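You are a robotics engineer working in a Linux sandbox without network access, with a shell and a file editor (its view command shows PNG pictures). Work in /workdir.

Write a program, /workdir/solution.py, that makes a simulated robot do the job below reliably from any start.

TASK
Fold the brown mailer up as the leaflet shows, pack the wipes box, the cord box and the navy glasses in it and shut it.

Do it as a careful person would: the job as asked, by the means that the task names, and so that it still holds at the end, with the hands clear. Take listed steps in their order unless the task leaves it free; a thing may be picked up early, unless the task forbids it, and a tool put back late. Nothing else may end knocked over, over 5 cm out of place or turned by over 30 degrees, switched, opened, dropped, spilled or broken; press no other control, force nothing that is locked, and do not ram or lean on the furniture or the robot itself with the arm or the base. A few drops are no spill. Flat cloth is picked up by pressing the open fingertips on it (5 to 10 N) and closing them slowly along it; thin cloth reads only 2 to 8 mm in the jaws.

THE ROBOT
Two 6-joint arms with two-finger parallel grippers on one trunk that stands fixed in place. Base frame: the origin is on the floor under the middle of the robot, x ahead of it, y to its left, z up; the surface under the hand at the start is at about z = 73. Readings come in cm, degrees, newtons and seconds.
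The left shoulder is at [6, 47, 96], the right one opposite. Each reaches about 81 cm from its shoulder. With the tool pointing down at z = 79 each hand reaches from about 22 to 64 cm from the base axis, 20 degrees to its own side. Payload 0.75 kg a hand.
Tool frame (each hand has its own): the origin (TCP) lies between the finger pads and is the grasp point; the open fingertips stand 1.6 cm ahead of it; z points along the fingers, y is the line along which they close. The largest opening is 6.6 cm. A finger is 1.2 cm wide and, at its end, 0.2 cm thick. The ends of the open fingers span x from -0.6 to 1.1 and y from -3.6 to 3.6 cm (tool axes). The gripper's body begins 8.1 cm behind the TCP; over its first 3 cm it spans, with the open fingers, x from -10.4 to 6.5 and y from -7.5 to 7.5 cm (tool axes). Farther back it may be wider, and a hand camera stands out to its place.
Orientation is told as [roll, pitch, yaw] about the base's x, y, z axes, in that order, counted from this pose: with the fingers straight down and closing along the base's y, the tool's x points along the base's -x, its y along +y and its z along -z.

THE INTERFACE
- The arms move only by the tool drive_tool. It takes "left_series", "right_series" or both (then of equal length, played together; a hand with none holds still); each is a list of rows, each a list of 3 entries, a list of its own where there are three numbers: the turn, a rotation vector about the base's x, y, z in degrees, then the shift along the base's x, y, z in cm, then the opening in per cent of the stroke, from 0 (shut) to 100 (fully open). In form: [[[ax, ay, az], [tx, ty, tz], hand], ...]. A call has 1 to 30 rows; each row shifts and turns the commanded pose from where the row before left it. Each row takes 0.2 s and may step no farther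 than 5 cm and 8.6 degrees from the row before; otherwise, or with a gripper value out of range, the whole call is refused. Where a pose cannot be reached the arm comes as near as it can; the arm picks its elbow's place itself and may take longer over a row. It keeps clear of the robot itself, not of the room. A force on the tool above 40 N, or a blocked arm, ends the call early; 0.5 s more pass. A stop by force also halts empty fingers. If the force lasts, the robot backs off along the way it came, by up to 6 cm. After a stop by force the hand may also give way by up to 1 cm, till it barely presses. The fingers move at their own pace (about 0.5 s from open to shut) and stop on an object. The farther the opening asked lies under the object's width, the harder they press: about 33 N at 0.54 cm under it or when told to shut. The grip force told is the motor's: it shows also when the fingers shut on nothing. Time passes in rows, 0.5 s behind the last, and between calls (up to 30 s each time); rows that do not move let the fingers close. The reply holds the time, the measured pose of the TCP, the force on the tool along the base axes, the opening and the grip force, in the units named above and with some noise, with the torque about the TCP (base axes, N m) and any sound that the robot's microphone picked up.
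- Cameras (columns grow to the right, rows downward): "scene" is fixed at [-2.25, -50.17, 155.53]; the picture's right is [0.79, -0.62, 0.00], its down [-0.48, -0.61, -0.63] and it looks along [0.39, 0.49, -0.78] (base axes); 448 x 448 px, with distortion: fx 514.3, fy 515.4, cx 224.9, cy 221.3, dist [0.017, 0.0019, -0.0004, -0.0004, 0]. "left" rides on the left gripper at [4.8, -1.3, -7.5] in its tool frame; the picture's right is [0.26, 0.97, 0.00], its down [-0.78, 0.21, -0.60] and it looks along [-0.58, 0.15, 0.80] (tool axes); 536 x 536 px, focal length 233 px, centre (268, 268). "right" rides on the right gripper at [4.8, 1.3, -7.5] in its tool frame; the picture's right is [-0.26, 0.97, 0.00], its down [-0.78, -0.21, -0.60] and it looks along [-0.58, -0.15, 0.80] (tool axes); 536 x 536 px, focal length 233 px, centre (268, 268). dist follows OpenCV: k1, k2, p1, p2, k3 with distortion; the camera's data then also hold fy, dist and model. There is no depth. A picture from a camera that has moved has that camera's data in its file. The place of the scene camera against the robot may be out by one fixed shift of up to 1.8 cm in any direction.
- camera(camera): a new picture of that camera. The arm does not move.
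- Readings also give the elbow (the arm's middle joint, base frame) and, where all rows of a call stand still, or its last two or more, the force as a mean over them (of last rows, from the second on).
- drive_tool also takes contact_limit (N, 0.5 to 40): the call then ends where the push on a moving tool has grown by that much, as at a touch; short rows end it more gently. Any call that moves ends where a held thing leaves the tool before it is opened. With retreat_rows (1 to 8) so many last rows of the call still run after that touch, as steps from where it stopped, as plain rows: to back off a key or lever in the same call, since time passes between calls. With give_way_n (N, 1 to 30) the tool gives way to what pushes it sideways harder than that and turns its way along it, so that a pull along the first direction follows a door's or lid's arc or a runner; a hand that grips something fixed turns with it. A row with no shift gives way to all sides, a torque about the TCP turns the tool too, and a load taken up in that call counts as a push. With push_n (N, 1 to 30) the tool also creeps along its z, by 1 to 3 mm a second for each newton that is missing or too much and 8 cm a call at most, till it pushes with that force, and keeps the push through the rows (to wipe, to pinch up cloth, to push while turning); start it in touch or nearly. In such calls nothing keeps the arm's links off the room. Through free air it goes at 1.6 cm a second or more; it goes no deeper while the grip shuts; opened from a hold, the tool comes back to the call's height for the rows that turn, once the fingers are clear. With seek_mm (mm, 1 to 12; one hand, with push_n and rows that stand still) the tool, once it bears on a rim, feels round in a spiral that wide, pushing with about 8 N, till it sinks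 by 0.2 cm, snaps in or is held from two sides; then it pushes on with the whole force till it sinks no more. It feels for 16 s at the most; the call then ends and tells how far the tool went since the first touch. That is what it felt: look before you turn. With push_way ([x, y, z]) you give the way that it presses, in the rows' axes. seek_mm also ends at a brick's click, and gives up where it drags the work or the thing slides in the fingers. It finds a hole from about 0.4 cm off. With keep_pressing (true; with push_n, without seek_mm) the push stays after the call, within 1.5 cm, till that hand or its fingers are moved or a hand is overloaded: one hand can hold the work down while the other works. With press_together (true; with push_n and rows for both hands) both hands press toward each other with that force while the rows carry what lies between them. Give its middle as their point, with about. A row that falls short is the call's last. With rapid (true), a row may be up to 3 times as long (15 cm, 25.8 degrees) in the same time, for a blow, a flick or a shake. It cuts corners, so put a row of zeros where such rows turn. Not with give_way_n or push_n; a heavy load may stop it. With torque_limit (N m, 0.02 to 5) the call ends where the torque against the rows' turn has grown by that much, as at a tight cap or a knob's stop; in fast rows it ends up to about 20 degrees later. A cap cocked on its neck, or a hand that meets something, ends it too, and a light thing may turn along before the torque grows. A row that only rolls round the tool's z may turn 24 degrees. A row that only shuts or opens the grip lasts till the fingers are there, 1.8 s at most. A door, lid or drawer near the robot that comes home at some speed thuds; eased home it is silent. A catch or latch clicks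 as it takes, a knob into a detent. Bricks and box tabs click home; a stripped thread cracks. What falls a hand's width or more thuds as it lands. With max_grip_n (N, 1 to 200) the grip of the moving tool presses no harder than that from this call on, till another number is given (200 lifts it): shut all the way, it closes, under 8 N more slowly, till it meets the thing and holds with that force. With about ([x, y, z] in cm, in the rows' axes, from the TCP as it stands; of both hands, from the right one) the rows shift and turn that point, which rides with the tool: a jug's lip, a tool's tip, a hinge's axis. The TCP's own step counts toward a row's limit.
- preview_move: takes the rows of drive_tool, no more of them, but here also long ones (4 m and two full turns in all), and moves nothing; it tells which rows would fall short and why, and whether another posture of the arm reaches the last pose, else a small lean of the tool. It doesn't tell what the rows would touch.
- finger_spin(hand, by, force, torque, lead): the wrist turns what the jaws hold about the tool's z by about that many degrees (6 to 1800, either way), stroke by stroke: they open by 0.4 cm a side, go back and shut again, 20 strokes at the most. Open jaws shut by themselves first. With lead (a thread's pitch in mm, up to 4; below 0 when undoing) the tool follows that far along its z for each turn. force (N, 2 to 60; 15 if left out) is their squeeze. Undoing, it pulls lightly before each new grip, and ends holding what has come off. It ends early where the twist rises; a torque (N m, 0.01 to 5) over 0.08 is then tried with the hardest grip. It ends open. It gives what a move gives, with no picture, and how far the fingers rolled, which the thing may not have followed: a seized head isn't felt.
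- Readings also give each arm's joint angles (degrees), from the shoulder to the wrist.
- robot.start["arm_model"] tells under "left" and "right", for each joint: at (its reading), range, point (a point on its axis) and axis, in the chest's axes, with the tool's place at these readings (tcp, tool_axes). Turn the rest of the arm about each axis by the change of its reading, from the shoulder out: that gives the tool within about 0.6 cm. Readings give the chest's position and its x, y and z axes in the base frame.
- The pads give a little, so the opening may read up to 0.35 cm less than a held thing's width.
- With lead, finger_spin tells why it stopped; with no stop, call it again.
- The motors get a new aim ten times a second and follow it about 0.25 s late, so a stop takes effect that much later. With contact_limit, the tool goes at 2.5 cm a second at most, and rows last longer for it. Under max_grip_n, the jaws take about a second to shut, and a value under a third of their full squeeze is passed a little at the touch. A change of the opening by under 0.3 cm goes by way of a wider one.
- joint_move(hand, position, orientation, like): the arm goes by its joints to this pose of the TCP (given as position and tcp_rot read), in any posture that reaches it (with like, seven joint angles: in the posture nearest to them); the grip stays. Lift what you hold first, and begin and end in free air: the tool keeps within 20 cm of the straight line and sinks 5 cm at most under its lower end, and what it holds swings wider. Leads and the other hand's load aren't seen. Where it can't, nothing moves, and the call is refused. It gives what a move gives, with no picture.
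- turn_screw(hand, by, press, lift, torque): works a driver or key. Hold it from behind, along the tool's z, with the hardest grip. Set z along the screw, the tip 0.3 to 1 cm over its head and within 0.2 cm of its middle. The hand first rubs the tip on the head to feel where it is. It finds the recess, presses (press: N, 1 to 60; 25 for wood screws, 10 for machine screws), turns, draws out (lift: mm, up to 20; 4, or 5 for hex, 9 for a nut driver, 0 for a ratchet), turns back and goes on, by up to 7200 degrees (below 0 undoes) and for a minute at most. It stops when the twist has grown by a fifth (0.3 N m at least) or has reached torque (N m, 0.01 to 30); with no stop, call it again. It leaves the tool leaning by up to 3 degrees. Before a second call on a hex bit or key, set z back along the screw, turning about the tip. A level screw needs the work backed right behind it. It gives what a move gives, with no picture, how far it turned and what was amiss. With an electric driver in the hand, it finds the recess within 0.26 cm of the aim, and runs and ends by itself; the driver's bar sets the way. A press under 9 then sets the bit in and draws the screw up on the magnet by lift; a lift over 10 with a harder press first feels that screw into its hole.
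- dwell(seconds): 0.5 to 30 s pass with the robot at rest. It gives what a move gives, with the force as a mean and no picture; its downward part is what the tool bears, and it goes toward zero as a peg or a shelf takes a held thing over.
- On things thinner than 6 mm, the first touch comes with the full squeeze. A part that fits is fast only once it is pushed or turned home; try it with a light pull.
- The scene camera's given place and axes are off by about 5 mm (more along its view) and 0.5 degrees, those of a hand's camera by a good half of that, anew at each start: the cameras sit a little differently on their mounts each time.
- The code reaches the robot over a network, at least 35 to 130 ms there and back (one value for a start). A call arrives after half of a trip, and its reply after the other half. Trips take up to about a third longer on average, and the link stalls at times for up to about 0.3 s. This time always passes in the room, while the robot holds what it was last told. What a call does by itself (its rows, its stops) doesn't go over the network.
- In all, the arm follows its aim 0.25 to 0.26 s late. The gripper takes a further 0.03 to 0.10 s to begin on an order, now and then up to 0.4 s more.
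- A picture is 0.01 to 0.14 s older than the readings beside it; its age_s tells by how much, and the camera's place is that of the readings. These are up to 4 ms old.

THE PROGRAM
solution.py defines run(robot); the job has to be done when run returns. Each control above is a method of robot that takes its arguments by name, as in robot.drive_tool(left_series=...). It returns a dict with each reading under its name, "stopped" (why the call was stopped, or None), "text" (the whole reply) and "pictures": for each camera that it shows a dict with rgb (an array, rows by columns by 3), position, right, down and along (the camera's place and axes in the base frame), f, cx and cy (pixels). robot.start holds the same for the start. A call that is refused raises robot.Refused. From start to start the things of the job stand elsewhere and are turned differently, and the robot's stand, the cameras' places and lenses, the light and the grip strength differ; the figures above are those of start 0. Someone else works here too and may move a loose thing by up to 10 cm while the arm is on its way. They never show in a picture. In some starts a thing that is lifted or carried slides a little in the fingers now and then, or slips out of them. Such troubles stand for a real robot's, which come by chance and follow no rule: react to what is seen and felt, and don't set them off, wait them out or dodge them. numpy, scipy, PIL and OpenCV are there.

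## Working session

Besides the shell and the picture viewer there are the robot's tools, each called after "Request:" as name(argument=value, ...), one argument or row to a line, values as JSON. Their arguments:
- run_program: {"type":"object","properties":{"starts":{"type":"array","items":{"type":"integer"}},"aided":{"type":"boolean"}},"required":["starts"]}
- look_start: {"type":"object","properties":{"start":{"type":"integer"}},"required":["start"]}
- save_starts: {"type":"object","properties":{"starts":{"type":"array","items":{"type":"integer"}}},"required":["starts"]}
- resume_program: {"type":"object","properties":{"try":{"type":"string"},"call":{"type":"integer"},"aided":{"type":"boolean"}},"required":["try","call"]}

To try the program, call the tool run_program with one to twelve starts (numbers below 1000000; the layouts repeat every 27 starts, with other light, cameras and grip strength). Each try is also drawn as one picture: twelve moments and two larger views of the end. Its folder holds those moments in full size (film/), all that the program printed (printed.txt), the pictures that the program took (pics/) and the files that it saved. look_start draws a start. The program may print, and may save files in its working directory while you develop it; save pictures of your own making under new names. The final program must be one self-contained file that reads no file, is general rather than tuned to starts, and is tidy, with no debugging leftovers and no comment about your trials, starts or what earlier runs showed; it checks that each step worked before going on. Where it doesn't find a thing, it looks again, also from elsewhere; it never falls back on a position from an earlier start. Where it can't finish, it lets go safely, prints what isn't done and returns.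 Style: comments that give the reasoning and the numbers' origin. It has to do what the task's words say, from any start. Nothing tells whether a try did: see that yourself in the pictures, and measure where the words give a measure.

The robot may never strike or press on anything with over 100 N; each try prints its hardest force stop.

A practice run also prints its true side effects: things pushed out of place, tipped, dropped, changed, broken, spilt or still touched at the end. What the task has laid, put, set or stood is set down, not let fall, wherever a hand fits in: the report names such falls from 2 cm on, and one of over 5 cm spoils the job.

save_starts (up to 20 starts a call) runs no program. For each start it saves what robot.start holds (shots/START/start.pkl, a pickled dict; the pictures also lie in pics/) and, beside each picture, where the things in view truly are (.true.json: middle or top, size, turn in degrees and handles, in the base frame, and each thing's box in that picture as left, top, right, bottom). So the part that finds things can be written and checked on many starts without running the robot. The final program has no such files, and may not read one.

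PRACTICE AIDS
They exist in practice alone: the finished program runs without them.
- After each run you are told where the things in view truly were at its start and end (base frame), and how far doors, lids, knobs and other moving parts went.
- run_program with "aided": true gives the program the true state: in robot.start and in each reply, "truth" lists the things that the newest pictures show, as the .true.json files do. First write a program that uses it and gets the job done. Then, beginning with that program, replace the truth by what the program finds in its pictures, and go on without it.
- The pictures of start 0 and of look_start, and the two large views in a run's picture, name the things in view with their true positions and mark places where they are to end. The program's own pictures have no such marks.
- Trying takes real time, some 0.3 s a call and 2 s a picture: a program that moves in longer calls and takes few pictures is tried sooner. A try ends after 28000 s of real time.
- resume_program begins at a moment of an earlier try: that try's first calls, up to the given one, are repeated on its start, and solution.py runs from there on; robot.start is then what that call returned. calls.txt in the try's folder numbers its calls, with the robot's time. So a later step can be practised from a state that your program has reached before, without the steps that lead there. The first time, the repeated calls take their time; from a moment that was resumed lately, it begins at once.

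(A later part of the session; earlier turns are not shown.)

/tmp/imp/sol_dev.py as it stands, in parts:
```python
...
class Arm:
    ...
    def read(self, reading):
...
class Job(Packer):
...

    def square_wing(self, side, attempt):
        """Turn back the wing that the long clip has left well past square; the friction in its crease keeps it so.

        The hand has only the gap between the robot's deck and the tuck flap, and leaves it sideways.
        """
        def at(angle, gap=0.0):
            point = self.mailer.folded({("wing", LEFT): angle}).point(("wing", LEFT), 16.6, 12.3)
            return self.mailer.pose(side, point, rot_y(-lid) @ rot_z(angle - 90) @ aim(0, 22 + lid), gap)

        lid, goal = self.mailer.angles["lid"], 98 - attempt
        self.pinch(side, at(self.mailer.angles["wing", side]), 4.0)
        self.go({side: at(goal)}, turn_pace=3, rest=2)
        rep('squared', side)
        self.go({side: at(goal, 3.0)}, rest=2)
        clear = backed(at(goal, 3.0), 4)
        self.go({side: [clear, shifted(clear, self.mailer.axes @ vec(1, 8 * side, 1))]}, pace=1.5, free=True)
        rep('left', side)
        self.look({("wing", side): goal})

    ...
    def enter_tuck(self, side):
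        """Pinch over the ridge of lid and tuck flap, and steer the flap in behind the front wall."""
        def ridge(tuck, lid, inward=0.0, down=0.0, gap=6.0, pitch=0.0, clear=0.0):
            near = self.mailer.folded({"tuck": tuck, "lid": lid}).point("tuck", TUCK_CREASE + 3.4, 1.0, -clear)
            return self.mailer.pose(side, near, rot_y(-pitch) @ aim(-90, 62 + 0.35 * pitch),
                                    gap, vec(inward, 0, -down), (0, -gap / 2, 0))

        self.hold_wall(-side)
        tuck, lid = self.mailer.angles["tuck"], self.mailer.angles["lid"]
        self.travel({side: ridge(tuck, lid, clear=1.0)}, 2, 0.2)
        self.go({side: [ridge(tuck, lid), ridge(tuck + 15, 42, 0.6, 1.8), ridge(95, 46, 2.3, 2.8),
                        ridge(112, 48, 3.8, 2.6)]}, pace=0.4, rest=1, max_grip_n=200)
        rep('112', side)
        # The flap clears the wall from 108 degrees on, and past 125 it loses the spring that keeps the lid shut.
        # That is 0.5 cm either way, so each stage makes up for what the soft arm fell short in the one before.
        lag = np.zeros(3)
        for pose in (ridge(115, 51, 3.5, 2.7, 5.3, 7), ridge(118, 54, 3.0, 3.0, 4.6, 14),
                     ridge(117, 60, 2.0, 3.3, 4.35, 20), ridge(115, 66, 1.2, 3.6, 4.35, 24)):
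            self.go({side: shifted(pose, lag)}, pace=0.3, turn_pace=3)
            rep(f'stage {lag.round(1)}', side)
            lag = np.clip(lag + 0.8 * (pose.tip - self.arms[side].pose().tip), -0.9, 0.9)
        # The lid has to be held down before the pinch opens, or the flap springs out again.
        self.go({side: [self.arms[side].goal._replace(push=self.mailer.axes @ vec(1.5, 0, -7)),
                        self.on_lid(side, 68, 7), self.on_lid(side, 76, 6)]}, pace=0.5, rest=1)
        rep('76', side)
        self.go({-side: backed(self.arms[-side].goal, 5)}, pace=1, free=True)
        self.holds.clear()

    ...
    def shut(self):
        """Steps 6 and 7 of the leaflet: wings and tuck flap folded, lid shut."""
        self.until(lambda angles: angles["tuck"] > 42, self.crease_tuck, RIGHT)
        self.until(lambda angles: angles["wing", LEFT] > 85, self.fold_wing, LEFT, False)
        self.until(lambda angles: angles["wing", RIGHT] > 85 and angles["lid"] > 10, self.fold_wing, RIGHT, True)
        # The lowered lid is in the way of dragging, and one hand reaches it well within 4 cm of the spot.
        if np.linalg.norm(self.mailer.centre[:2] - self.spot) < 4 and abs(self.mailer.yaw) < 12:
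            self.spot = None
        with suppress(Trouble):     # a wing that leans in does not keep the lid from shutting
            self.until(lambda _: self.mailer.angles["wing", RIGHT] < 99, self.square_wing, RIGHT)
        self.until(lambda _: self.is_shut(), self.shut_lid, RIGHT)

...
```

Request:
resume_program(
  try="088_start129",
  call=536,
  aided=true,
)

```text
start 129: the program ran to its end; ended at 1225 s after 38 calls; force stops 0; side effects: none; picture: runs/090_start129/film.png
truly, at the start (base frame, cm): brown mailer middle [27.1, -0.9, 73.1], turned -107.0 degrees; wipes box middle [54.3, -26.0, 73.8], turned -55.0 degrees; brown mailer inside top [27.5, -1.0, 73.3], turned -107.0 degrees; cord box middle [54.0, 27.2, 73.8], turned 122.0 degrees; navy glasses middle [31.2, -33.4, 74.3], turned 30.0 degrees; brown mailer left back ear middle [38.4, 7.9, 73.1], turned to 0.0 degrees (shut 90.0, open 0.0); brown mailer left lid wing middle [46.1, 4.8, 73.1], turned to 0.0 degrees (shut 90.0, open 0.0); brown mailer left outer wall middle [31.0, 11.5, 73.1], turned to -0.0 degrees (shut 90.0, open 0.0); brown mailer left wall top middle [32.0, 14.8, 73.1], turned to -0.0 degrees (shut 90.0, open 0.0); brown mailer left inner wall middle [33.0, 18.1, 73.1], turned to -0.0 degrees (shut 90.0, open 0.0); brown mailer back wall middle [35.1, -3.4, 73.1], turned to -0.0 degrees (shut 90.0, open 0.0); brown mailer lid middle [42.8, -5.8, 73.1], turned to -0.0 degrees (shut 90.0, open 0.0); brown mailer left front ear middle [22.8, 12.7, 73.1], turned to -0.0 degrees (shut 90.0, open 0.0); brown mailer tuck flap middle [50.3, -8.0, 73.1], turned to -0.0 degrees (shut 90.0, open 0.0); brown mailer front wall middle [19.2, 1.5, 73.1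], turned to 0.0 degrees (shut 90.0, open 0.0); brown mailer right lid wing middle [39.6, -16.3, 73.1], turned to 0.0 degrees (shut 90.0, open 0.0)
truly, at the end (base frame, cm): brown mailer left wall top middle [38.9, 10.5, 79.4], turned to 93.6 degrees (shut 90.0, open 0.0); brown mailer right wall top middle [39.5, -8.5, 79.4], turned to 93.6 degrees (shut 90.0, open 0.0); brown mailer left lid wing middle [39.0, 9.6, 76.9], turned to 91.0 degrees (shut 90.0, open 0.0); brown mailer left outer wall middle [38.9, 10.8, 76.3], turned to 89.6 degrees (shut 90.0, open 0.0); brown mailer right outer wall middle [39.5, -8.9, 76.3], turned to 89.6 degrees (shut 90.0, open 0.0); brown mailer right lid wing middle [39.6, -7.4, 76.9], turned to 97.6 degrees (shut 90.0, open 0.0); brown mailer right front ear middle [36.4, -8.6, 76.4], turned to 89.4 degrees (shut 90.0, open 0.0); brown mailer left inner wall middle [38.9, 10.1, 76.3], turned to 85.7 degrees (shut 90.0, open 0.0); brown mailer right inner wall middle [39.5, -8.2, 76.3], turned to 85.7 degrees (shut 90.0, open 0.0); brown mailer left front ear middle [35.7, 10.4, 76.4], turned to 89.5 degrees (shut 90.0, open 0.0); brown mailer lid middle [39.2, 1.0, 79.2], turned to 91.4 degrees (shut 90.0, open 0.0); brown mailer tuck flap middle [34.3, 0.8, 76.2], turned to 88.0 degrees (shut 90.0, open 0.0); brown mailer front wall middle [33.8, 0.8, 76.3], turned to 84.7 degrees (shut 90.0, open 0.0); brown mailer back wall middle [44.3, 1.2, 76.3], turned to 91.2 degrees (shut 90.0, open 0.0); leaflet middle [70.2, 2.2, 86.3], turned -90.0 degrees; blue tray middle [44.5, -50.0, 74.7], turned -90.0 degrees
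truly, parts that move: brown mailer left back ear turns from 90 (shut) to 0 (open) degrees: 0 at the start, 0 to 0 on the way, 0 at the end; brown mailer left lid wing turns from 90 (shut) to 0 (open) degrees: 0 at the start, 0 to 91 on the way, 91 at the end; brown mailer left outer wall turns from 90 (shut) to 0 (open) degrees: -0 at the start, -0 to 90.4 on the way, 89.6 at the end; brown mailer left wall top turns from 90 (shut) to 0 (open) degrees: -0 at the start, -0 to 94 on the way, 93.6 at the end; brown mailer left inner wall turns from 90 (shut) to 0 (open) degrees: -0 at the start, -0 to 85.7 on the way, 85.7 at the end; brown mailer back wall turns from 90 (shut) to 0 (open) degrees: -0 at the start, -0 to 91.2 on the way, 91.2 at the end; brown mailer lid turns from 90 (shut) to 0 (open) degrees: -0 at the start, -0 to 91.5 on the way, 91.4 at the end; brown mailer left front ear turns from 90 (shut) to 0 (open) degrees: -0 at the start, -0 to 90 on the way, 89.5 at the end
END 1224s real 139s;
```

```bash
cd /workdir && awk '/ held/{f=1} f' runs/090_start129/rep.txt | cut -c1-130 | sed 's/(right hand).*//'
```

```text
555 held: l p[-1.6 9.4 7.3] e[0.1 0. -0.2] F[-1 1 17] g4.58 |
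557 look fit0.85 err(-0.0,0.0,0) tL-4 iL+4 tR-5 iR+5: |
559 112: r p[-0.8 -1. 9.8] e[0. 0. 0.] F[-5 -2 3] g6.06 | l=51 t=114
560 stage [0. 0. 0.]: r p[-1. -0.9 9.8] e[0.1 0.1 0.2] F[0 1 2] g5.39 | M(39.2,1.2,1.5) l=50 t=112
561 stage [-0.1 -0.1 -0.2]: r p[-1.7 -0.7 9.6] e[-0.2 0.4 0.5] F[0 2 2] g4.61 | l=54
  # 562 ['stopped in row 5 
563 stage [0.1 -0.4 -0.4]: r p[-2.1 -0.9 8.7] e[-0.3 0.4 0.5] F[0 3 3] g4.1 | M(39.4,1.2,2.0) l=65
564 stage [0.3 -0.4 -0.5]: r p[-2.3 -1. 7.7] e[-0.4 0.5 0.4] F[0 0 3] g4.32 | l=73 t=105
565 76: r p[-3.2 -1.6 7.7] e[0.3 -0.6 -0.5] F[-1 -3 4] g6.02 | f=85 l=86 t=93
567 shut: r p[-3.4 -1.3 7.4] e[0.3 -0.3 0.4] F[-2 -5 16] g5.92 | l=92 t=88
574 look fit0.87 err(-0.1,0.0,0) f+4 iL+4 iR+4: |
574 END: |
```

```bash
cd /workdir && python3 - <<'E'
f='src/d_4shut.py'; s=open(f).read()
for a,b in (("ridge(115, 51, 3.5, 2.7,","ridge(115, 51, 4.0, 2.6,"),("ridge(118, 54, 3.0, 3.0,","ridge(118, 54, 3.7, 2.8,"),("ridge(117, 60, 2.0, 3.3,","ridge(117, 60, 2.6, 3.0,"),("ridge(115, 66, 1.2, 3.6,","ridge(115, 66, 1.8, 3.3,")):
    assert s.count(a)==1; s=s.replace(a,b)
open(f,'w').write(s)
E
./mk e56 88_129 536 && sed -i 's/98 - attempt/93 - attempt/' solution.py && cp solution.py /tmp/imp/sol_dev.py && (cd /tmp/imp && python3 -c "import sol_dev")
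```

```text
(no output)
```

Request:
resume_program(
  try="088_start129",
  call=536,
  aided=true,
)

```text
start 129: the program ran to its end; ended at 1286 s after 68 calls; force stops 0; side effects: none; picture: runs/091_start129/film.png
truly, at the start (base frame, cm): brown mailer middle [27.1, -0.9, 73.1], turned -107.0 degrees; wipes box middle [54.3, -26.0, 73.8], turned -55.0 degrees; brown mailer inside top [27.5, -1.0, 73.3], turned -107.0 degrees; cord box middle [54.0, 27.2, 73.8], turned 122.0 degrees; navy glasses middle [31.2, -33.4, 74.3], turned 30.0 degrees; brown mailer left back ear middle [38.4, 7.9, 73.1], turned to 0.0 degrees (shut 90.0, open 0.0); brown mailer left lid wing middle [46.1, 4.8, 73.1], turned to 0.0 degrees (shut 90.0, open 0.0); brown mailer left outer wall middle [31.0, 11.5, 73.1], turned to -0.0 degrees (shut 90.0, open 0.0); brown mailer left wall top middle [32.0, 14.8, 73.1], turned to -0.0 degrees (shut 90.0, open 0.0); brown mailer left inner wall middle [33.0, 18.1, 73.1], turned to -0.0 degrees (shut 90.0, open 0.0); brown mailer back wall middle [35.1, -3.4, 73.1], turned to -0.0 degrees (shut 90.0, open 0.0); brown mailer lid middle [42.8, -5.8, 73.1], turned to -0.0 degrees (shut 90.0, open 0.0); brown mailer left front ear middle [22.8, 12.7, 73.1], turned to -0.0 degrees (shut 90.0, open 0.0); brown mailer tuck flap middle [50.3, -8.0, 73.1], turned to -0.0 degrees (shut 90.0, open 0.0); brown mailer front wall middle [19.2, 1.5, 73.1], turned to 0.0 degrees (shut 90.0, open 0.0); brown mailer right lid wing middle [39.6, -16.3, 73.1], turned to 0.0 degrees (shut 90.0, open 0.0)
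truly, at the end (base frame, cm): brown mailer right wall top middle [36.8, -9.1, 79.4], turned to 93.9 degrees (shut 90.0, open 0.0); brown mailer left wall top middle [38.6, 9.9, 79.4], turned to 93.7 degrees (shut 90.0, open 0.0); brown mailer right lid wing middle [36.8, -8.1, 77.3], turned to 92.6 degrees (shut 90.0, open 0.0); brown mailer left lid wing middle [38.5, 9.0, 77.3], turned to 91.0 degrees (shut 90.0, open 0.0); brown mailer right outer wall middle [36.7, -9.4, 76.3], turned to 89.6 degrees (shut 90.0, open 0.0); brown mailer left outer wall middle [38.7, 10.2, 76.3], turned to 89.6 degrees (shut 90.0, open 0.0); brown mailer lid middle [37.7, 0.4, 79.6], turned to 87.2 degrees (shut 90.0, open 0.0); brown mailer tuck flap middle [32.8, 0.9, 76.9], turned to 92.3 degrees (shut 90.0, open 0.0); brown mailer back wall middle [42.8, -0.1, 76.3], turned to 91.2 degrees (shut 90.0, open 0.0); brown mailer front wall middle [32.5, 0.9, 76.3], turned to 89.1 degrees (shut 90.0, open 0.0); leaflet middle [70.2, 2.2, 86.3], turned -90.0 degrees; orange sunglasses middle [29.6, -49.9, 73.9], turned -87.0 degrees; sun stick middle [21.3, -46.5, 74.2], turned -94.0 degrees; blue tray middle [44.5, -50.0, 74.7], turned -90.0 degrees
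truly, parts that move: brown mailer left back ear turns from 90 (shut) to 0 (open) degrees: 0 at the start, 0 to 0 on the way, 0 at the end; brown mailer left lid wing turns from 90 (shut) to 0 (open) degrees: 0 at the start, 0 to 91 on the way, 91 at the end; brown mailer left outer wall turns from 90 (shut) to 0 (open) degrees: -0 at the start, -0 to 90.4 on the way, 89.6 at the end; brown mailer left wall top turns from 90 (shut) to 0 (open) degrees: -0 at the start, -0 to 94 on the way, 93.7 at the end; brown mailer left inner wall turns from 90 (shut) to 0 (open) degrees: -0 at the start, -0 to 85.7 on the way, 85.7 at the end; brown mailer back wall turns from 90 (shut) to 0 (open) degrees: -0 at the start, -0 to 91.2 on the way, 91.2 at the end; brown mailer lid turns from 90 (shut) to 0 (open) degrees: -0 at the start, -0 to 91.5 on the way, 87.2 at the end; brown mailer left front ear turns from 90 (shut) to 0 (open) degrees: -0 at the start, -0 to 90.1 on the way, 89.5 at the end
END 1286s real 228s; shut_lid(-1,) 1 shut_lid(-1,) 2
```

```bash
cd /workdir && awk '/ held/{f=1} f' runs/091_start129/rep.txt | cut -c1-130 | sed 's/(right hand).*//'
```

```text
555 held: l p[-1.7 9.4 7.2] e[0. 0. -0.2] F[-2 1 15] g4.62 |
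557 look fit0.85 err(-0.0,-0.0,0) tL-4 iL+4 tR-5 iR+5: |
560 112: r p[-0.6 -1. 9.7] e[0.1 0. -0.1] F[-4 -3 3] g6.06 | l=51 t=116
561 stage [0. 0. 0.]: r p[-0.9 -0.9 9.8] e[0.2 0.1 0.2] F[1 1 2] g5.1 | l=47 t=119
  # 562 ['stopped in row 5 
563 stage [-0.2 -0.1 -0.2]: r p[-1.2 -1. 9.5] e[0.4 0.1 0.4] F[1 1 3] g4.42 | M(38.7,1.1,-1.5) l=49 t=128
  # 564 ['stopped in row 6 
  # 565 ['stopped in row 1 
  # 566 ['stopped in row 1 
567 stage [-0.4 -0.1 -0.4]: r p[-1.8 -1.1 8.7] e[0.6 0. 0.5] F[1 1 3] g4.36 | M(38.2,0.9,-3.4) l=55 t=131
568 stage [-0.5 -0. -0.5]: r p[-1.9 -1. 8.1] e[0.8 0. 0.8] F[0 0 4] g4.31 | M(38.0,0.9,-4.4) l=60 t=134
569 76: r p[-3.1 -1.3 8.2] e[0.5 -0.3 0. ] F[-3 -4 7] g6.1 | l=76 t=101
571 shut: r p[-3.1 -1.3 7.5] e[0.6 -0.3 0.5] F[-2 -4 13] g5.93 | l=91 t=88
578 look fit0.87 err(-0.1,0.0,0) t-4 iL+4 iR+5: | M(37.9,0.8,-5.3) l=76 t=100
578 == shut_lid(-1,) 1 t1229 |
580 shut: r p[-3.8 -1. 7.4] e[-0. 0. 0.5] F[-3 -6 20] g5.86 | l=92 t=88
587 look fit0.88 err(-0.1,0.0,0) iL+4 iR+5: | l=86 t=94
595 look fit0.89 err(-0.1,0.0,0) iL+4 iR+5: |
595 == shut_lid(-1,) 2 t1265 |
597 shut: r p[-3.6 -0.9 7.4] e[0.1 0.1 0.5] F[-2 -5 21] g5.89 | l=92 t=88
604 look fit0.87 err(-0.1,0.0,0) iL+4 iR+5: | l=87 t=92
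604 END: |
```

```bash
cd /workdir && python3 - <<'E'
f='src/d_4shut.py'; s=open(f).read()
for a,b in (("51, 4.0, 2.6,","51, 3.7, 2.7,"),("54, 3.7, 2.8,","54, 3.3, 3.0,"),("60, 2.6, 3.0,","60, 2.3, 3.3,"),("66, 1.8, 3.3,","66, 1.5, 3.6,"),
 ("def square_wing(self, side, attempt):","def square_wing(self, side, _):"),("98 - attempt","98.7"),
 ('''        The hand has only the gap between the robot's deck and the tuck flap, and leaves it sideways.
''','''        It is left leaning in by 8 degrees, so that it clears the wall and stops the tuck flap from bending too far.
        The hand has only the gap between the robot's deck and the tuck flap, and leaves it sideways.
'''),("RIGHT] < 99,","RIGHT] < 99.5,")):
    assert s.count(a)==1,a; s=s.replace(a,b)
open(f,'w').write(s)
E
rm -rf out/src_092; cp -r src out/src_092; ./build out/final.py; ./mk e52 && cp solution.py /tmp/imp/sol_dev.py && (cd /tmp/imp && python3 -c "import sol_dev; print('imports')")
```

```text
once: ['filter', 'Exception', 'run']
unused right_wall {'_attempt'}
unused roll_side {'_attempt'}
2200 lines; longer than 124: []
imports
```

Request:
run_program(
  starts=[139,140,141,142,143,144,145,146,147,148,149,150],
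  aided=true,
)

```text
start 139: the program ran to its end; ended at 1183 s after 577 calls; force stops 0; side effects: none; picture: runs/092_start139/film.png
truly, at the start (base frame, cm): brown mailer middle [37.3, -12.8, 73.1], turned -51.0 degrees; wipes box middle [60.6, -25.8, 73.8], turned 96.0 degrees; brown mailer inside top [37.6, -12.6, 73.3], turned -51.0 degrees; cord box middle [60.7, 23.6, 73.8], turned -169.0 degrees; navy glasses middle [37.2, -36.1, 74.3], turned 5.0 degrees; brown mailer left back ear middle [36.4, 1.5, 73.1], turned to 0.0 degrees (shut 90.0, open 0.0); navy glasses right temple middle [36.6, -35.2, 73.8], turned to 87.6 degrees (shut 88.0, open 0.0); navy glasses left temple middle [37.6, -35.1, 73.2], turned to 85.0 degrees (shut 85.0, open 0.0); brown mailer left lid wing middle [43.3, 6.0, 73.1], turned to 0.0 degrees (shut 90.0, open 0.0); brown mailer left outer wall middle [29.2, -2.6, 73.1], turned to -0.0 degrees (shut 90.0, open 0.0); brown mailer left wall top middle [27.0, 0.1, 73.1], turned to -0.0 degrees (shut 90.0, open 0.0); brown mailer right front ear middle [38.3, -27.1, 73.1], turned to -0.0 degrees (shut 90.0, open 0.0); brown mailer left inner wall middle [24.9, 2.7, 73.1], turned to -0.0 degrees (shut 90.0, open 0.0); brown mailer right wall top middle [47.6, -25.7, 73.1], turned to -0.0 degrees (shut 90.0, open 0.0); brown mailer right outer wall middle [45.4, -23.0, 73.1], turned to -0.0 degrees (shut 90.0, open 0.0); brown mailer right inner wall middle [49.7, -28.3, 73.1], turned to -0.0 degrees (shut 90.0, open 0.0)
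truly, at the end (base frame, cm): brown mailer right wall top middle [40.6, -5.8, 79.4], turned to 92.3 degrees (shut 90.0, open 0.0); brown mailer left wall top middle [40.3, 13.3, 79.4], turned to 93.5 degrees (shut 90.0, open 0.0); brown mailer right outer wall middle [40.6, -6.1, 76.3], turned to 89.6 degrees (shut 90.0, open 0.0); brown mailer right lid wing middle [40.7, -4.6, 76.9], turned to 97.6 degrees (shut 90.0, open 0.0); brown mailer left outer wall middle [40.3, 13.6, 76.3], turned to 89.6 degrees (shut 90.0, open 0.0); brown mailer left lid wing middle [40.4, 12.2, 76.9], turned to 95.4 degrees (shut 90.0, open 0.0); brown mailer right front ear middle [37.4, -5.8, 76.3], turned to 89.4 degrees (shut 90.0, open 0.0); brown mailer right inner wall middle [40.6, -5.4, 76.4], turned to 87.1 degrees (shut 90.0, open 0.0); brown mailer left inner wall middle [40.3, 12.9, 76.3], turned to 85.9 degrees (shut 90.0, open 0.0); brown mailer left front ear middle [37.1, 13.2, 76.3], turned to 89.8 degrees (shut 90.0, open 0.0); brown mailer lid middle [40.5, 3.8, 79.2], turned to 91.4 degrees (shut 90.0, open 0.0); brown mailer tuck flap middle [35.5, 3.7, 76.2], turned to 88.0 degrees (shut 90.0, open 0.0); brown mailer front wall middle [35.0, 3.7, 76.3], turned to 84.8 degrees (shut 90.0, open 0.0); brown mailer back wall middle [45.5, 3.8, 76.3], turned to 91.2 degrees (shut 90.0, open 0.0); leaflet middle [79.9, -4.8, 86.3], turned -93.0 degrees; sun stick middle [31.3, -51.5, 74.2], turned -94.0 degrees
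truly, parts that move: brown mailer left back ear turns from 90 (shut) to 0 (open) degrees: 0 at the start, -75.4 to 161 on the way, 89.5 at the end; navy glasses right temple turns from 88 (shut) to 0 (open) degrees: 87.6 at the start, 87.4 to 87.7 on the way, 87.6 at the end; navy glasses left temple turns from 85 (shut) to 0 (open) degrees: 85 at the start, 84.7 to 85 on the way, 85 at the end; brown mailer left lid wing turns from 90 (shut) to 0 (open) degrees: 0 at the start, 0 to 172 on the way, 95.4 at the end; brown mailer left outer wall turns from 90 (shut) to 0 (open) degrees: -0 at the start, -0.1 to 90.4 on the way, 89.6 at the end; brown mailer left wall top turns from 90 (shut) to 0 (open) degrees: -0 at the start, -0.6 to 98.8 on the way, 93.5 at the end; brown mailer right front ear turns from 90 (shut) to 0 (open) degrees: -0 at the start, -74.7 to 172 on the way, 89.4 at the end; brown mailer left inner wall turns from 90 (shut) to 0 (open) degrees: -0 at the start, -0.1 to 109.7 on the way, 85.9 at the end
END 1183s real 1974s;

start 140: the program ran to its end; ended at 1321 s after 643 calls; force stops 0; side effects: none; picture: runs/092_start140/film.png
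truly, at the start (base frame, cm): brown mailer middle [33.8, 1.3, 73.1], turned -87.0 degrees; wipes box middle [56.7, -19.9, 73.8], turned 136.0 degrees; brown mailer inside top [34.2, 1.4, 73.3], turned -87.0 degrees; cord box middle [57.9, 21.3, 73.8], turned 0.0 degrees; navy glasses middle [33.9, -26.8, 74.3], turned -11.0 degrees; brown mailer left outer wall middle [33.1, 14.3, 73.1], turned to -0.0 degrees (shut 90.0, open 0.0); brown mailer right inner wall middle [34.9, -18.5, 73.1], turned to -0.0 degrees (shut 90.0, open 0.0); navy glasses right temple middle [33.5, -25.9, 73.8], turned to 87.6 degrees (shut 88.0, open 0.0); brown mailer right wall top middle [34.7, -15.1, 73.1], turned to -0.0 degrees (shut 90.0, open 0.0); navy glasses left temple middle [34.5, -26.0, 73.2], turned to 85.0 degrees (shut 85.0, open 0.0); brown mailer left wall top middle [32.9, 17.8, 73.1], turned to -0.0 degrees (shut 90.0, open 0.0); brown mailer left back ear middle [41.3, 13.5, 73.1], turned to 0.0 degrees (shut 90.0, open 0.0); brown mailer left front ear middle [25.0, 12.6, 73.1], turned to -0.0 degrees (shut 90.0, open 0.0); brown mailer right outer wall middle [34.5, -11.6, 73.1], turned to -0.0 degrees (shut 90.0, open 0.0); brown mailer left inner wall middle [32.7, 21.2, 73.1], turned to -0.0 degrees (shut 90.0, open 0.0); brown mailer back wall middle [42.1, 1.8, 73.1], turned to -0.0 degrees (shut 90.0, open 0.0)
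truly, at the end (base frame, cm): brown mailer left wall top middle [39.5, 9.5, 79.5], turned to 88.4 degrees (shut 90.0, open 0.0); brown mailer right wall top middle [39.2, -9.6, 79.4], turned to 93.7 degrees (shut 90.0, open 0.0); brown mailer left outer wall middle [39.5, 9.8, 76.3], turned to 89.6 degrees (shut 90.0, open 0.0); brown mailer left lid wing middle [39.6, 8.4, 76.9], turned to 96.6 degrees (shut 90.0, open 0.0); brown mailer right outer wall middle [39.2, -9.9, 76.3], turned to 89.6 degrees (shut 90.0, open 0.0); brown mailer left inner wall middle [39.5, 9.1, 76.4], turned to 90.9 degrees (shut 90.0, open 0.0); brown mailer right lid wing middle [39.4, -8.4, 76.9], turned to 98.7 degrees (shut 90.0, open 0.0); brown mailer left front ear middle [36.3, 9.5, 76.4], turned to 89.5 degrees (shut 90.0, open 0.0); brown mailer right inner wall middle [39.3, -9.2, 76.3], turned to 85.7 degrees (shut 90.0, open 0.0); brown mailer right front ear middle [36.1, -9.5, 76.4], turned to 89.4 degrees (shut 90.0, open 0.0); brown mailer lid middle [39.4, 0.0, 79.2], turned to 91.4 degrees (shut 90.0, open 0.0); brown mailer back wall middle [44.4, -0.1, 76.3], turned to 91.2 degrees (shut 90.0, open 0.0); brown mailer tuck flap middle [34.5, 0.0, 76.2], turned to 88.0 degrees (shut 90.0, open 0.0); brown mailer front wall middle [33.9, 0.0, 76.3], turned to 84.4 degrees (shut 90.0, open 0.0); sun stick middle [31.3, -41.5, 74.2], turned -94.0 degrees; orange sunglasses middle [39.6, -44.9, 73.9], turned -87.0 degrees
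truly, parts that move: brown mailer left outer wall turns from 90 (shut) to 0 (open) degrees: -0 at the start, -0.6 to 90.4 on the way, 89.6 at the end; brown mailer right inner wall turns from 90 (shut) to 0 (open) degrees: -0 at the start, -0.1 to 110 on the way, 85.7 at the end; navy glasses right temple turns from 88 (shut) to 0 (open) degrees: 87.6 at the start, 87.4 to 87.7 on the way, 87.6 at the end; brown mailer right wall top turns from 90 (shut) to 0 (open) degrees: -0 at the start, -0.7 to 98.6 on the way, 93.7 at the end; navy glasses left temple turns from 85 (shut) to 0 (open) degrees: 85 at the start, 84.6 to 85 on the way, 85 at the end; brown mailer left wall top turns from 90 (shut) to 0 (open) degrees: -0 at the start, -1.1 to 98.5 on the way, 88.4 at the end; brown mailer left back ear turns from 90 (shut) to 0 (open) degrees: 0 at the start, -76.3 to 160.9 on the way, 89.5 at the end; brown mailer left front ear turns from 90 (shut) to 0 (open) degrees: -0 at the start, -75.9 to 172 on the way, 89.5 at the end
END 1321s real 2121s; ! move_aside('navy glasses')) 1 ! pack('wipes box',) 1

start 141: the program ran to its end; ended at 1351 s after 643 calls; force stops 0; side effects: none; picture: runs/092_start141/film.png
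truly, at the start (base frame, cm): brown mailer middle [33.1, 7.9, 73.1], turned -111.0 degrees; wipes box middle [52.9, -18.6, 73.8], turned 24.0 degrees; brown mailer inside top [33.5, 7.7, 73.3], turned -111.0 degrees; cord box middle [54.8, 22.9, 73.8], turned 107.0 degrees; navy glasses middle [29.0, -20.0, 74.3], turned 15.0 degrees; brown mailer right lid wing middle [44.4, -8.3, 73.1], turned to 0.0 degrees (shut 90.0, open 0.0); brown mailer right back ear middle [36.5, -6.1, 73.1], turned to 0.0 degrees (shut 90.0, open 0.0); navy glasses right temple middle [28.3, -19.2, 73.8], turned to 87.6 degrees (shut 88.0, open 0.0); navy glasses left temple middle [29.2, -19.0, 73.2], turned to 85.0 degrees (shut 85.0, open 0.0); brown mailer left outer wall middle [37.8, 20.0, 73.1], turned to -0.0 degrees (shut 90.0, open 0.0); brown mailer right wall top middle [27.1, -7.5, 73.1], turned to -0.0 degrees (shut 90.0, open 0.0); brown mailer left wall top middle [39.0, 23.2, 73.1], turned to -0.0 degrees (shut 90.0, open 0.0); brown mailer right inner wall middle [25.9, -10.7, 73.1], turned to -0.0 degrees (shut 90.0, open 0.0); brown mailer right outer wall middle [28.4, -4.3, 73.1], turned to -0.0 degrees (shut 90.0, open 0.0); brown mailer left front ear middle [29.7, 21.8, 73.1], turned to -0.0 degrees (shut 90.0, open 0.0); brown mailer left inner wall middle [40.2, 26.4, 73.1], turned to -0.0 degrees (shut 90.0, open 0.0)
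truly, at the end (base frame, cm): brown mailer right wall top middle [39.2, -9.8, 79.4], turned to 91.9 degrees (shut 90.0, open 0.0); brown mailer left wall top middle [38.3, 9.3, 79.5], turned to 89.2 degrees (shut 90.0, open 0.0); brown mailer right outer wall middle [39.2, -10.1, 76.3], turned to 89.6 degrees (shut 90.0, open 0.0); brown mailer right lid wing middle [39.3, -8.6, 76.9], turned to 98.3 degrees (shut 90.0, open 0.0); brown mailer right front ear middle [36.0, -9.9, 76.4], turned to 89.4 degrees (shut 90.0, open 0.0); brown mailer right inner wall middle [39.2, -9.4, 76.4], turned to 87.4 degrees (shut 90.0, open 0.0); brown mailer left outer wall middle [38.3, 9.6, 76.3], turned to 89.6 degrees (shut 90.0, open 0.0); brown mailer left lid wing middle [38.5, 8.2, 76.9], turned to 95.3 degrees (shut 90.0, open 0.0); brown mailer left inner wall middle [38.3, 8.9, 76.4], turned to 90.2 degrees (shut 90.0, open 0.0); brown mailer left front ear middle [35.1, 9.1, 76.4], turned to 89.5 degrees (shut 90.0, open 0.0); brown mailer lid middle [38.8, -0.3, 79.2], turned to 91.4 degrees (shut 90.0, open 0.0); brown mailer tuck flap middle [33.9, -0.5, 76.2], turned to 88.0 degrees (shut 90.0, open 0.0); brown mailer front wall middle [33.3, -0.5, 76.3], turned to 83.9 degrees (shut 90.0, open 0.0); brown mailer back wall middle [43.8, 0.0, 76.3], turned to 91.2 degrees (shut 90.0, open 0.0); sun stick middle [26.3, -36.5, 74.2], turned -94.0 degrees; orange sunglasses middle [34.6, -39.9, 73.9], turned -87.0 degrees
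truly, parts that move: brown mailer right lid wing turns from 90 (shut) to 0 (open) degrees: 0 at the start, 0 to 172 on the way, 98.3 at the end; brown mailer right back ear turns from 90 (shut) to 0 (open) degrees: 0 at the start, -75.8 to 166 on the way, 89.5 at the end; navy glasses right temple turns from 88 (shut) to 0 (open) degrees: 87.6 at the start, 87.3 to 87.7 on the way, 87.6 at the end; navy glasses left temple turns from 85 (shut) to 0 (open) degrees: 85 at the start, 84.3 to 85 on the way, 85 at the end; brown mailer left outer wall turns from 90 (shut) to 0 (open) degrees: -0 at the start, -0.6 to 90.4 on the way, 89.6 at the end; brown mailer right wall top turns from 90 (shut) to 0 (open) degrees: -0 at the start, -0.3 to 99.3 on the way, 91.9 at the end; brown mailer left wall top turns from 90 (shut) to 0 (open) degrees: -0 at the start, -1.1 to 98.9 on the way, 89.2 at the end; brown mailer right inner wall turns from 90 (shut) to 0 (open) degrees: -0 at the start, -0.1 to 109.3 on the way, 87.4 at the end
END 1350s real 2170s; the cord box is no longer where it was pack('cord box',) 1

start 142: the program ran to its end; ended at 1253 s after 588 calls; force stops 0; side effects: none; picture: runs/092_start142/film.png
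truly, at the start (base frame, cm): brown mailer middle [36.9, 0.6, 73.1], turned -86.0 degrees; wipes box middle [55.8, -18.5, 73.8], turned 157.0 degrees; brown mailer inside top [37.3, 0.6, 73.3], turned -86.0 degrees; cord box middle [47.9, 25.5, 73.8], turned 55.0 degrees; navy glasses middle [28.9, -30.7, 74.3], turned 6.0 degrees; brown mailer left wall top middle [35.8, 17.0, 73.1], turned to -0.0 degrees (shut 90.0, open 0.0); brown mailer left outer wall middle [36.0, 13.6, 73.1], turned to -0.0 degrees (shut 90.0, open 0.0); brown mailer left inner wall middle [35.6, 20.4, 73.1], turned to -0.0 degrees (shut 90.0, open 0.0); brown mailer left back ear middle [44.3, 12.8, 73.1], turned to 0.0 degrees (shut 90.0, open 0.0); brown mailer left front ear middle [28.0, 11.8, 73.1], turned to -0.0 degrees (shut 90.0, open 0.0); brown mailer left lid wing middle [52.6, 12.6, 73.1], turned to 0.0 degrees (shut 90.0, open 0.0); brown mailer back wall middle [45.2, 1.1, 73.1], turned to -0.0 degrees (shut 90.0, open 0.0); brown mailer right inner wall middle [38.1, -19.3, 73.1], turned to -0.0 degrees (shut 90.0, open 0.0); brown mailer front wall middle [28.6, 0.1, 73.1], turned to 0.0 degrees (shut 90.0, open 0.0); brown mailer right wall top middle [37.9, -15.9, 73.1], turned to -0.0 degrees (shut 90.0, open 0.0); brown mailer lid middle [53.3, 1.6, 73.1], turned to -0.0 degrees (shut 90.0, open 0.0)
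truly, at the end (base frame, cm): brown mailer left wall top middle [39.8, 9.8, 79.4], turned to 94.8 degrees (shut 90.0, open 0.0); brown mailer right wall top middle [39.6, -9.2, 79.4], turned to 94.0 degrees (shut 90.0, open 0.0); brown mailer left outer wall middle [39.8, 10.1, 76.3], turned to 89.6 degrees (shut 90.0, open 0.0); brown mailer right outer wall middle [39.6, -9.6, 76.3], turned to 89.6 degrees (shut 90.0, open 0.0); brown mailer left lid wing middle [39.9, 8.7, 76.9], turned to 96.3 degrees (shut 90.0, open 0.0); brown mailer right lid wing middle [39.8, -8.1, 76.9], turned to 98.0 degrees (shut 90.0, open 0.0); brown mailer left inner wall middle [39.8, 9.4, 76.3], turned to 84.6 degrees (shut 90.0, open 0.0); brown mailer left front ear middle [36.6, 9.8, 76.3], turned to 89.4 degrees (shut 90.0, open 0.0); brown mailer right inner wall middle [39.6, -8.8, 76.3], turned to 85.4 degrees (shut 90.0, open 0.0); brown mailer right front ear middle [36.4, -9.2, 76.3], turned to 89.4 degrees (shut 90.0, open 0.0); brown mailer lid middle [39.7, 0.3, 79.2], turned to 91.4 degrees (shut 90.0, open 0.0); brown mailer tuck flap middle [34.8, 0.3, 76.2], turned to 88.0 degrees (shut 90.0, open 0.0); brown mailer front wall middle [34.3, 0.3, 76.3], turned to 85.1 degrees (shut 90.0, open 0.0); brown mailer back wall middle [44.8, 0.2, 76.3], turned to 91.2 degrees (shut 90.0, open 0.0); sun stick middle [26.3, -46.5, 74.2], turned -94.0 degrees; leaflet middle [74.7, 8.4, 86.3], turned -88.0 degrees
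truly, parts that move: brown mailer left wall top turns from 90 (shut) to 0 (open) degrees: -0 at the start, -0 to 98.8 on the way, 94.8 at the end; brown mailer left outer wall turns from 90 (shut) to 0 (open) degrees: -0 at the start, -0.1 to 90.2 on the way, 89.6 at the end; brown mailer left inner wall turns from 90 (shut) to 0 (open) degrees: -0 at the start, -0.1 to 110.1 on the way, 84.6 at the end; brown mailer left back ear turns from 90 (shut) to 0 (open) degrees: 0 at the start, -76.2 to 163.6 on the way, 89.5 at the end; brown mailer left front ear turns from 90 (shut) to 0 (open) degrees: -0 at the start, -74.6 to 172 on the way, 89.4 at the end; brown mailer left lid wing turns from 90 (shut) to 0 (open) degrees: 0 at the start, 0 to 172 on the way, 96.3 at the end; brown mailer back wall turns from 90 (shut) to 0 (open) degrees: -0 at the start, -0 to 162.1 on the way, 91.2 at the end; brown mailer right inner wall turns from 90 (shut) to 0 (open) degrees: -0 at the start, -0.3 to 109.7 on the way, 85.4 at the end
END 1252s real 2035s; pack('wipes box',) 1

start 143: the program ran to its end; ended at 1191 s after 570 calls; force stops 0; side effects: none; picture: runs/092_start143/film.png
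truly, at the start (base frame, cm): brown mailer middle [30.4, -3.4, 73.1], turned -73.0 degrees; wipes box middle [55.4, -19.9, 73.8], turned 40.0 degrees; brown mailer inside top [30.7, -3.3, 73.3], turned -73.0 degrees; cord box middle [46.8, 27.8, 73.8], turned 165.0 degrees; navy glasses middle [40.0, -29.7, 74.3], turned 19.0 degrees; navy glasses right temple middle [39.2, -29.0, 73.8], turned to 87.6 degrees (shut 88.0, open 0.0); navy glasses left temple middle [40.1, -28.7, 73.2], turned to 85.0 degrees (shut 85.0, open 0.0); brown mailer right inner wall middle [36.2, -22.4, 73.1], turned to -0.0 degrees (shut 90.0, open 0.0); brown mailer left back ear middle [34.7, 10.2, 73.1], turned to 0.0 degrees (shut 90.0, open 0.0); brown mailer right wall top middle [35.2, -19.2, 73.1], turned to -0.0 degrees (shut 90.0, open 0.0); brown mailer left outer wall middle [26.6, 9.0, 73.1], turned to -0.0 degrees (shut 90.0, open 0.0); brown mailer left wall top middle [25.5, 12.4, 73.1], turned to -0.0 degrees (shut 90.0, open 0.0); brown mailer left lid wing middle [42.9, 11.9, 73.1], turned to 0.0 degrees (shut 90.0, open 0.0); brown mailer left inner wall middle [24.6, 15.6, 73.1], turned to -0.0 degrees (shut 90.0, open 0.0); brown mailer right outer wall middle [34.2, -15.8, 73.1], turned to -0.0 degrees (shut 90.0, open 0.0); brown mailer right back ear middle [41.6, -12.3, 73.1], turned to 0.0 degrees (shut 90.0, open 0.0)
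truly, at the end (base frame, cm): brown mailer left wall top middle [39.1, 11.5, 79.4], turned to 91.9 degrees (shut 90.0, open 0.0); brown mailer right wall top middle [39.3, -7.5, 79.4], turned to 93.5 degrees (shut 90.0, open 0.0); brown mailer left outer wall middle [39.1, 11.9, 76.3], turned to 89.6 degrees (shut 90.0, open 0.0); brown mailer right outer wall middle [39.3, -7.8, 76.3], turned to 89.6 degrees (shut 90.0, open 0.0); brown mailer left lid wing middle [39.3, 10.5, 76.9], turned to 95.5 degrees (shut 90.0, open 0.0); brown mailer right lid wing middle [39.5, -6.3, 76.9], turned to 98.4 degrees (shut 90.0, open 0.0); brown mailer left inner wall middle [39.1, 11.2, 76.4], turned to 87.4 degrees (shut 90.0, open 0.0); brown mailer right inner wall middle [39.3, -7.1, 76.3], turned to 85.8 degrees (shut 90.0, open 0.0); brown mailer right front ear middle [36.2, -7.5, 76.4], turned to 89.4 degrees (shut 90.0, open 0.0); brown mailer left front ear middle [35.9, 11.5, 76.4], turned to 89.4 degrees (shut 90.0, open 0.0); brown mailer lid middle [39.2, 2.0, 79.2], turned to 91.4 degrees (shut 90.0, open 0.0); brown mailer tuck flap middle [34.3, 2.0, 76.2], turned to 88.0 degrees (shut 90.0, open 0.0); brown mailer back wall middle [44.3, 2.1, 76.3], turned to 91.2 degrees (shut 90.0, open 0.0); brown mailer front wall middle [33.8, 1.9, 76.3], turned to 84.5 degrees (shut 90.0, open 0.0); sun stick middle [26.3, -46.5, 74.2], turned -94.0 degrees; orange sunglasses middle [34.6, -49.9, 73.9], turned -87.0 degrees
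truly, parts that move: navy glasses right temple turns from 88 (shut) to 0 (open) degrees: 87.6 at the start, 87.5 to 87.7 on the way, 87.6 at the end; navy glasses left temple turns from 85 (shut) to 0 (open) degrees: 85 at the start, 84.7 to 85 on the way, 85 at the end; brown mailer right inner wall turns from 90 (shut) to 0 (open) degrees: -0 at the start, -0 to 109.1 on the way, 85.8 at the end; brown mailer left back ear turns from 90 (shut) to 0 (open) degrees: 0 at the start, -74.8 to 166 on the way, 89.5 at the end; brown mailer right wall top turns from 90 (shut) to 0 (open) degrees: -0 at the start, -1.1 to 99.3 on the way, 93.5 at the end; brown mailer left outer wall turns from 90 (shut) to 0 (open) degrees: -0 at the start, -0.1 to 90.3 on the way, 89.6 at the end; brown mailer left wall top turns from 90 (shut) to 0 (open) degrees: -0 at the start, -0.1 to 98.5 on the way, 91.9 at the end; brown mailer left lid wing turns from 90 (shut) to 0 (open) degrees: 0 at the start, 0 to 172 on the way, 95.5 at the end
END 1191s real 1989s;

start 144: the program ran to its end; ended at 1265 s after 603 calls; force stops 0; side effects: none; picture: runs/092_start144/film.png
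truly, at the start (base frame, cm): brown mailer middle [33.6, 11.9, 73.1], turned -87.0 degrees; wipes box middle [62.7, -22.3, 73.8], turned 90.0 degrees; brown mailer inside top [34.0, 11.9, 73.3], turned -87.0 degrees; cord box middle [46.2, 36.0, 73.8], turned -56.0 degrees; navy glasses middle [46.8, -15.2, 74.3], turned 19.0 degrees; brown mailer left back ear middle [41.1, 24.1, 73.1], turned to 0.0 degrees (shut 90.0, open 0.0); brown mailer left outer wall middle [32.9, 24.9, 73.1], turned to -0.0 degrees (shut 90.0, open 0.0); brown mailer back wall middle [41.9, 12.3, 73.1], turned to -0.0 degrees (shut 90.0, open 0.0); brown mailer left wall top middle [32.7, 28.3, 73.1], turned to -0.0 degrees (shut 90.0, open 0.0); brown mailer right inner wall middle [34.7, -8.0, 73.1], turned to -0.0 degrees (shut 90.0, open 0.0); brown mailer right wall top middle [34.5, -4.6, 73.1], turned to -0.0 degrees (shut 90.0, open 0.0); brown mailer right outer wall middle [34.3, -1.1, 73.1], turned to -0.0 degrees (shut 90.0, open 0.0); brown mailer left front ear middle [24.8, 23.2, 73.1], turned to -0.0 degrees (shut 90.0, open 0.0); brown mailer left lid wing middle [49.4, 23.8, 73.1], turned to 0.0 degrees (shut 90.0, open 0.0); brown mailer left inner wall middle [32.5, 31.7, 73.1], turned to -0.0 degrees (shut 90.0, open 0.0); brown mailer front wall middle [25.4, 11.4, 73.1], turned to -0.0 degrees (shut 90.0, open 0.0)
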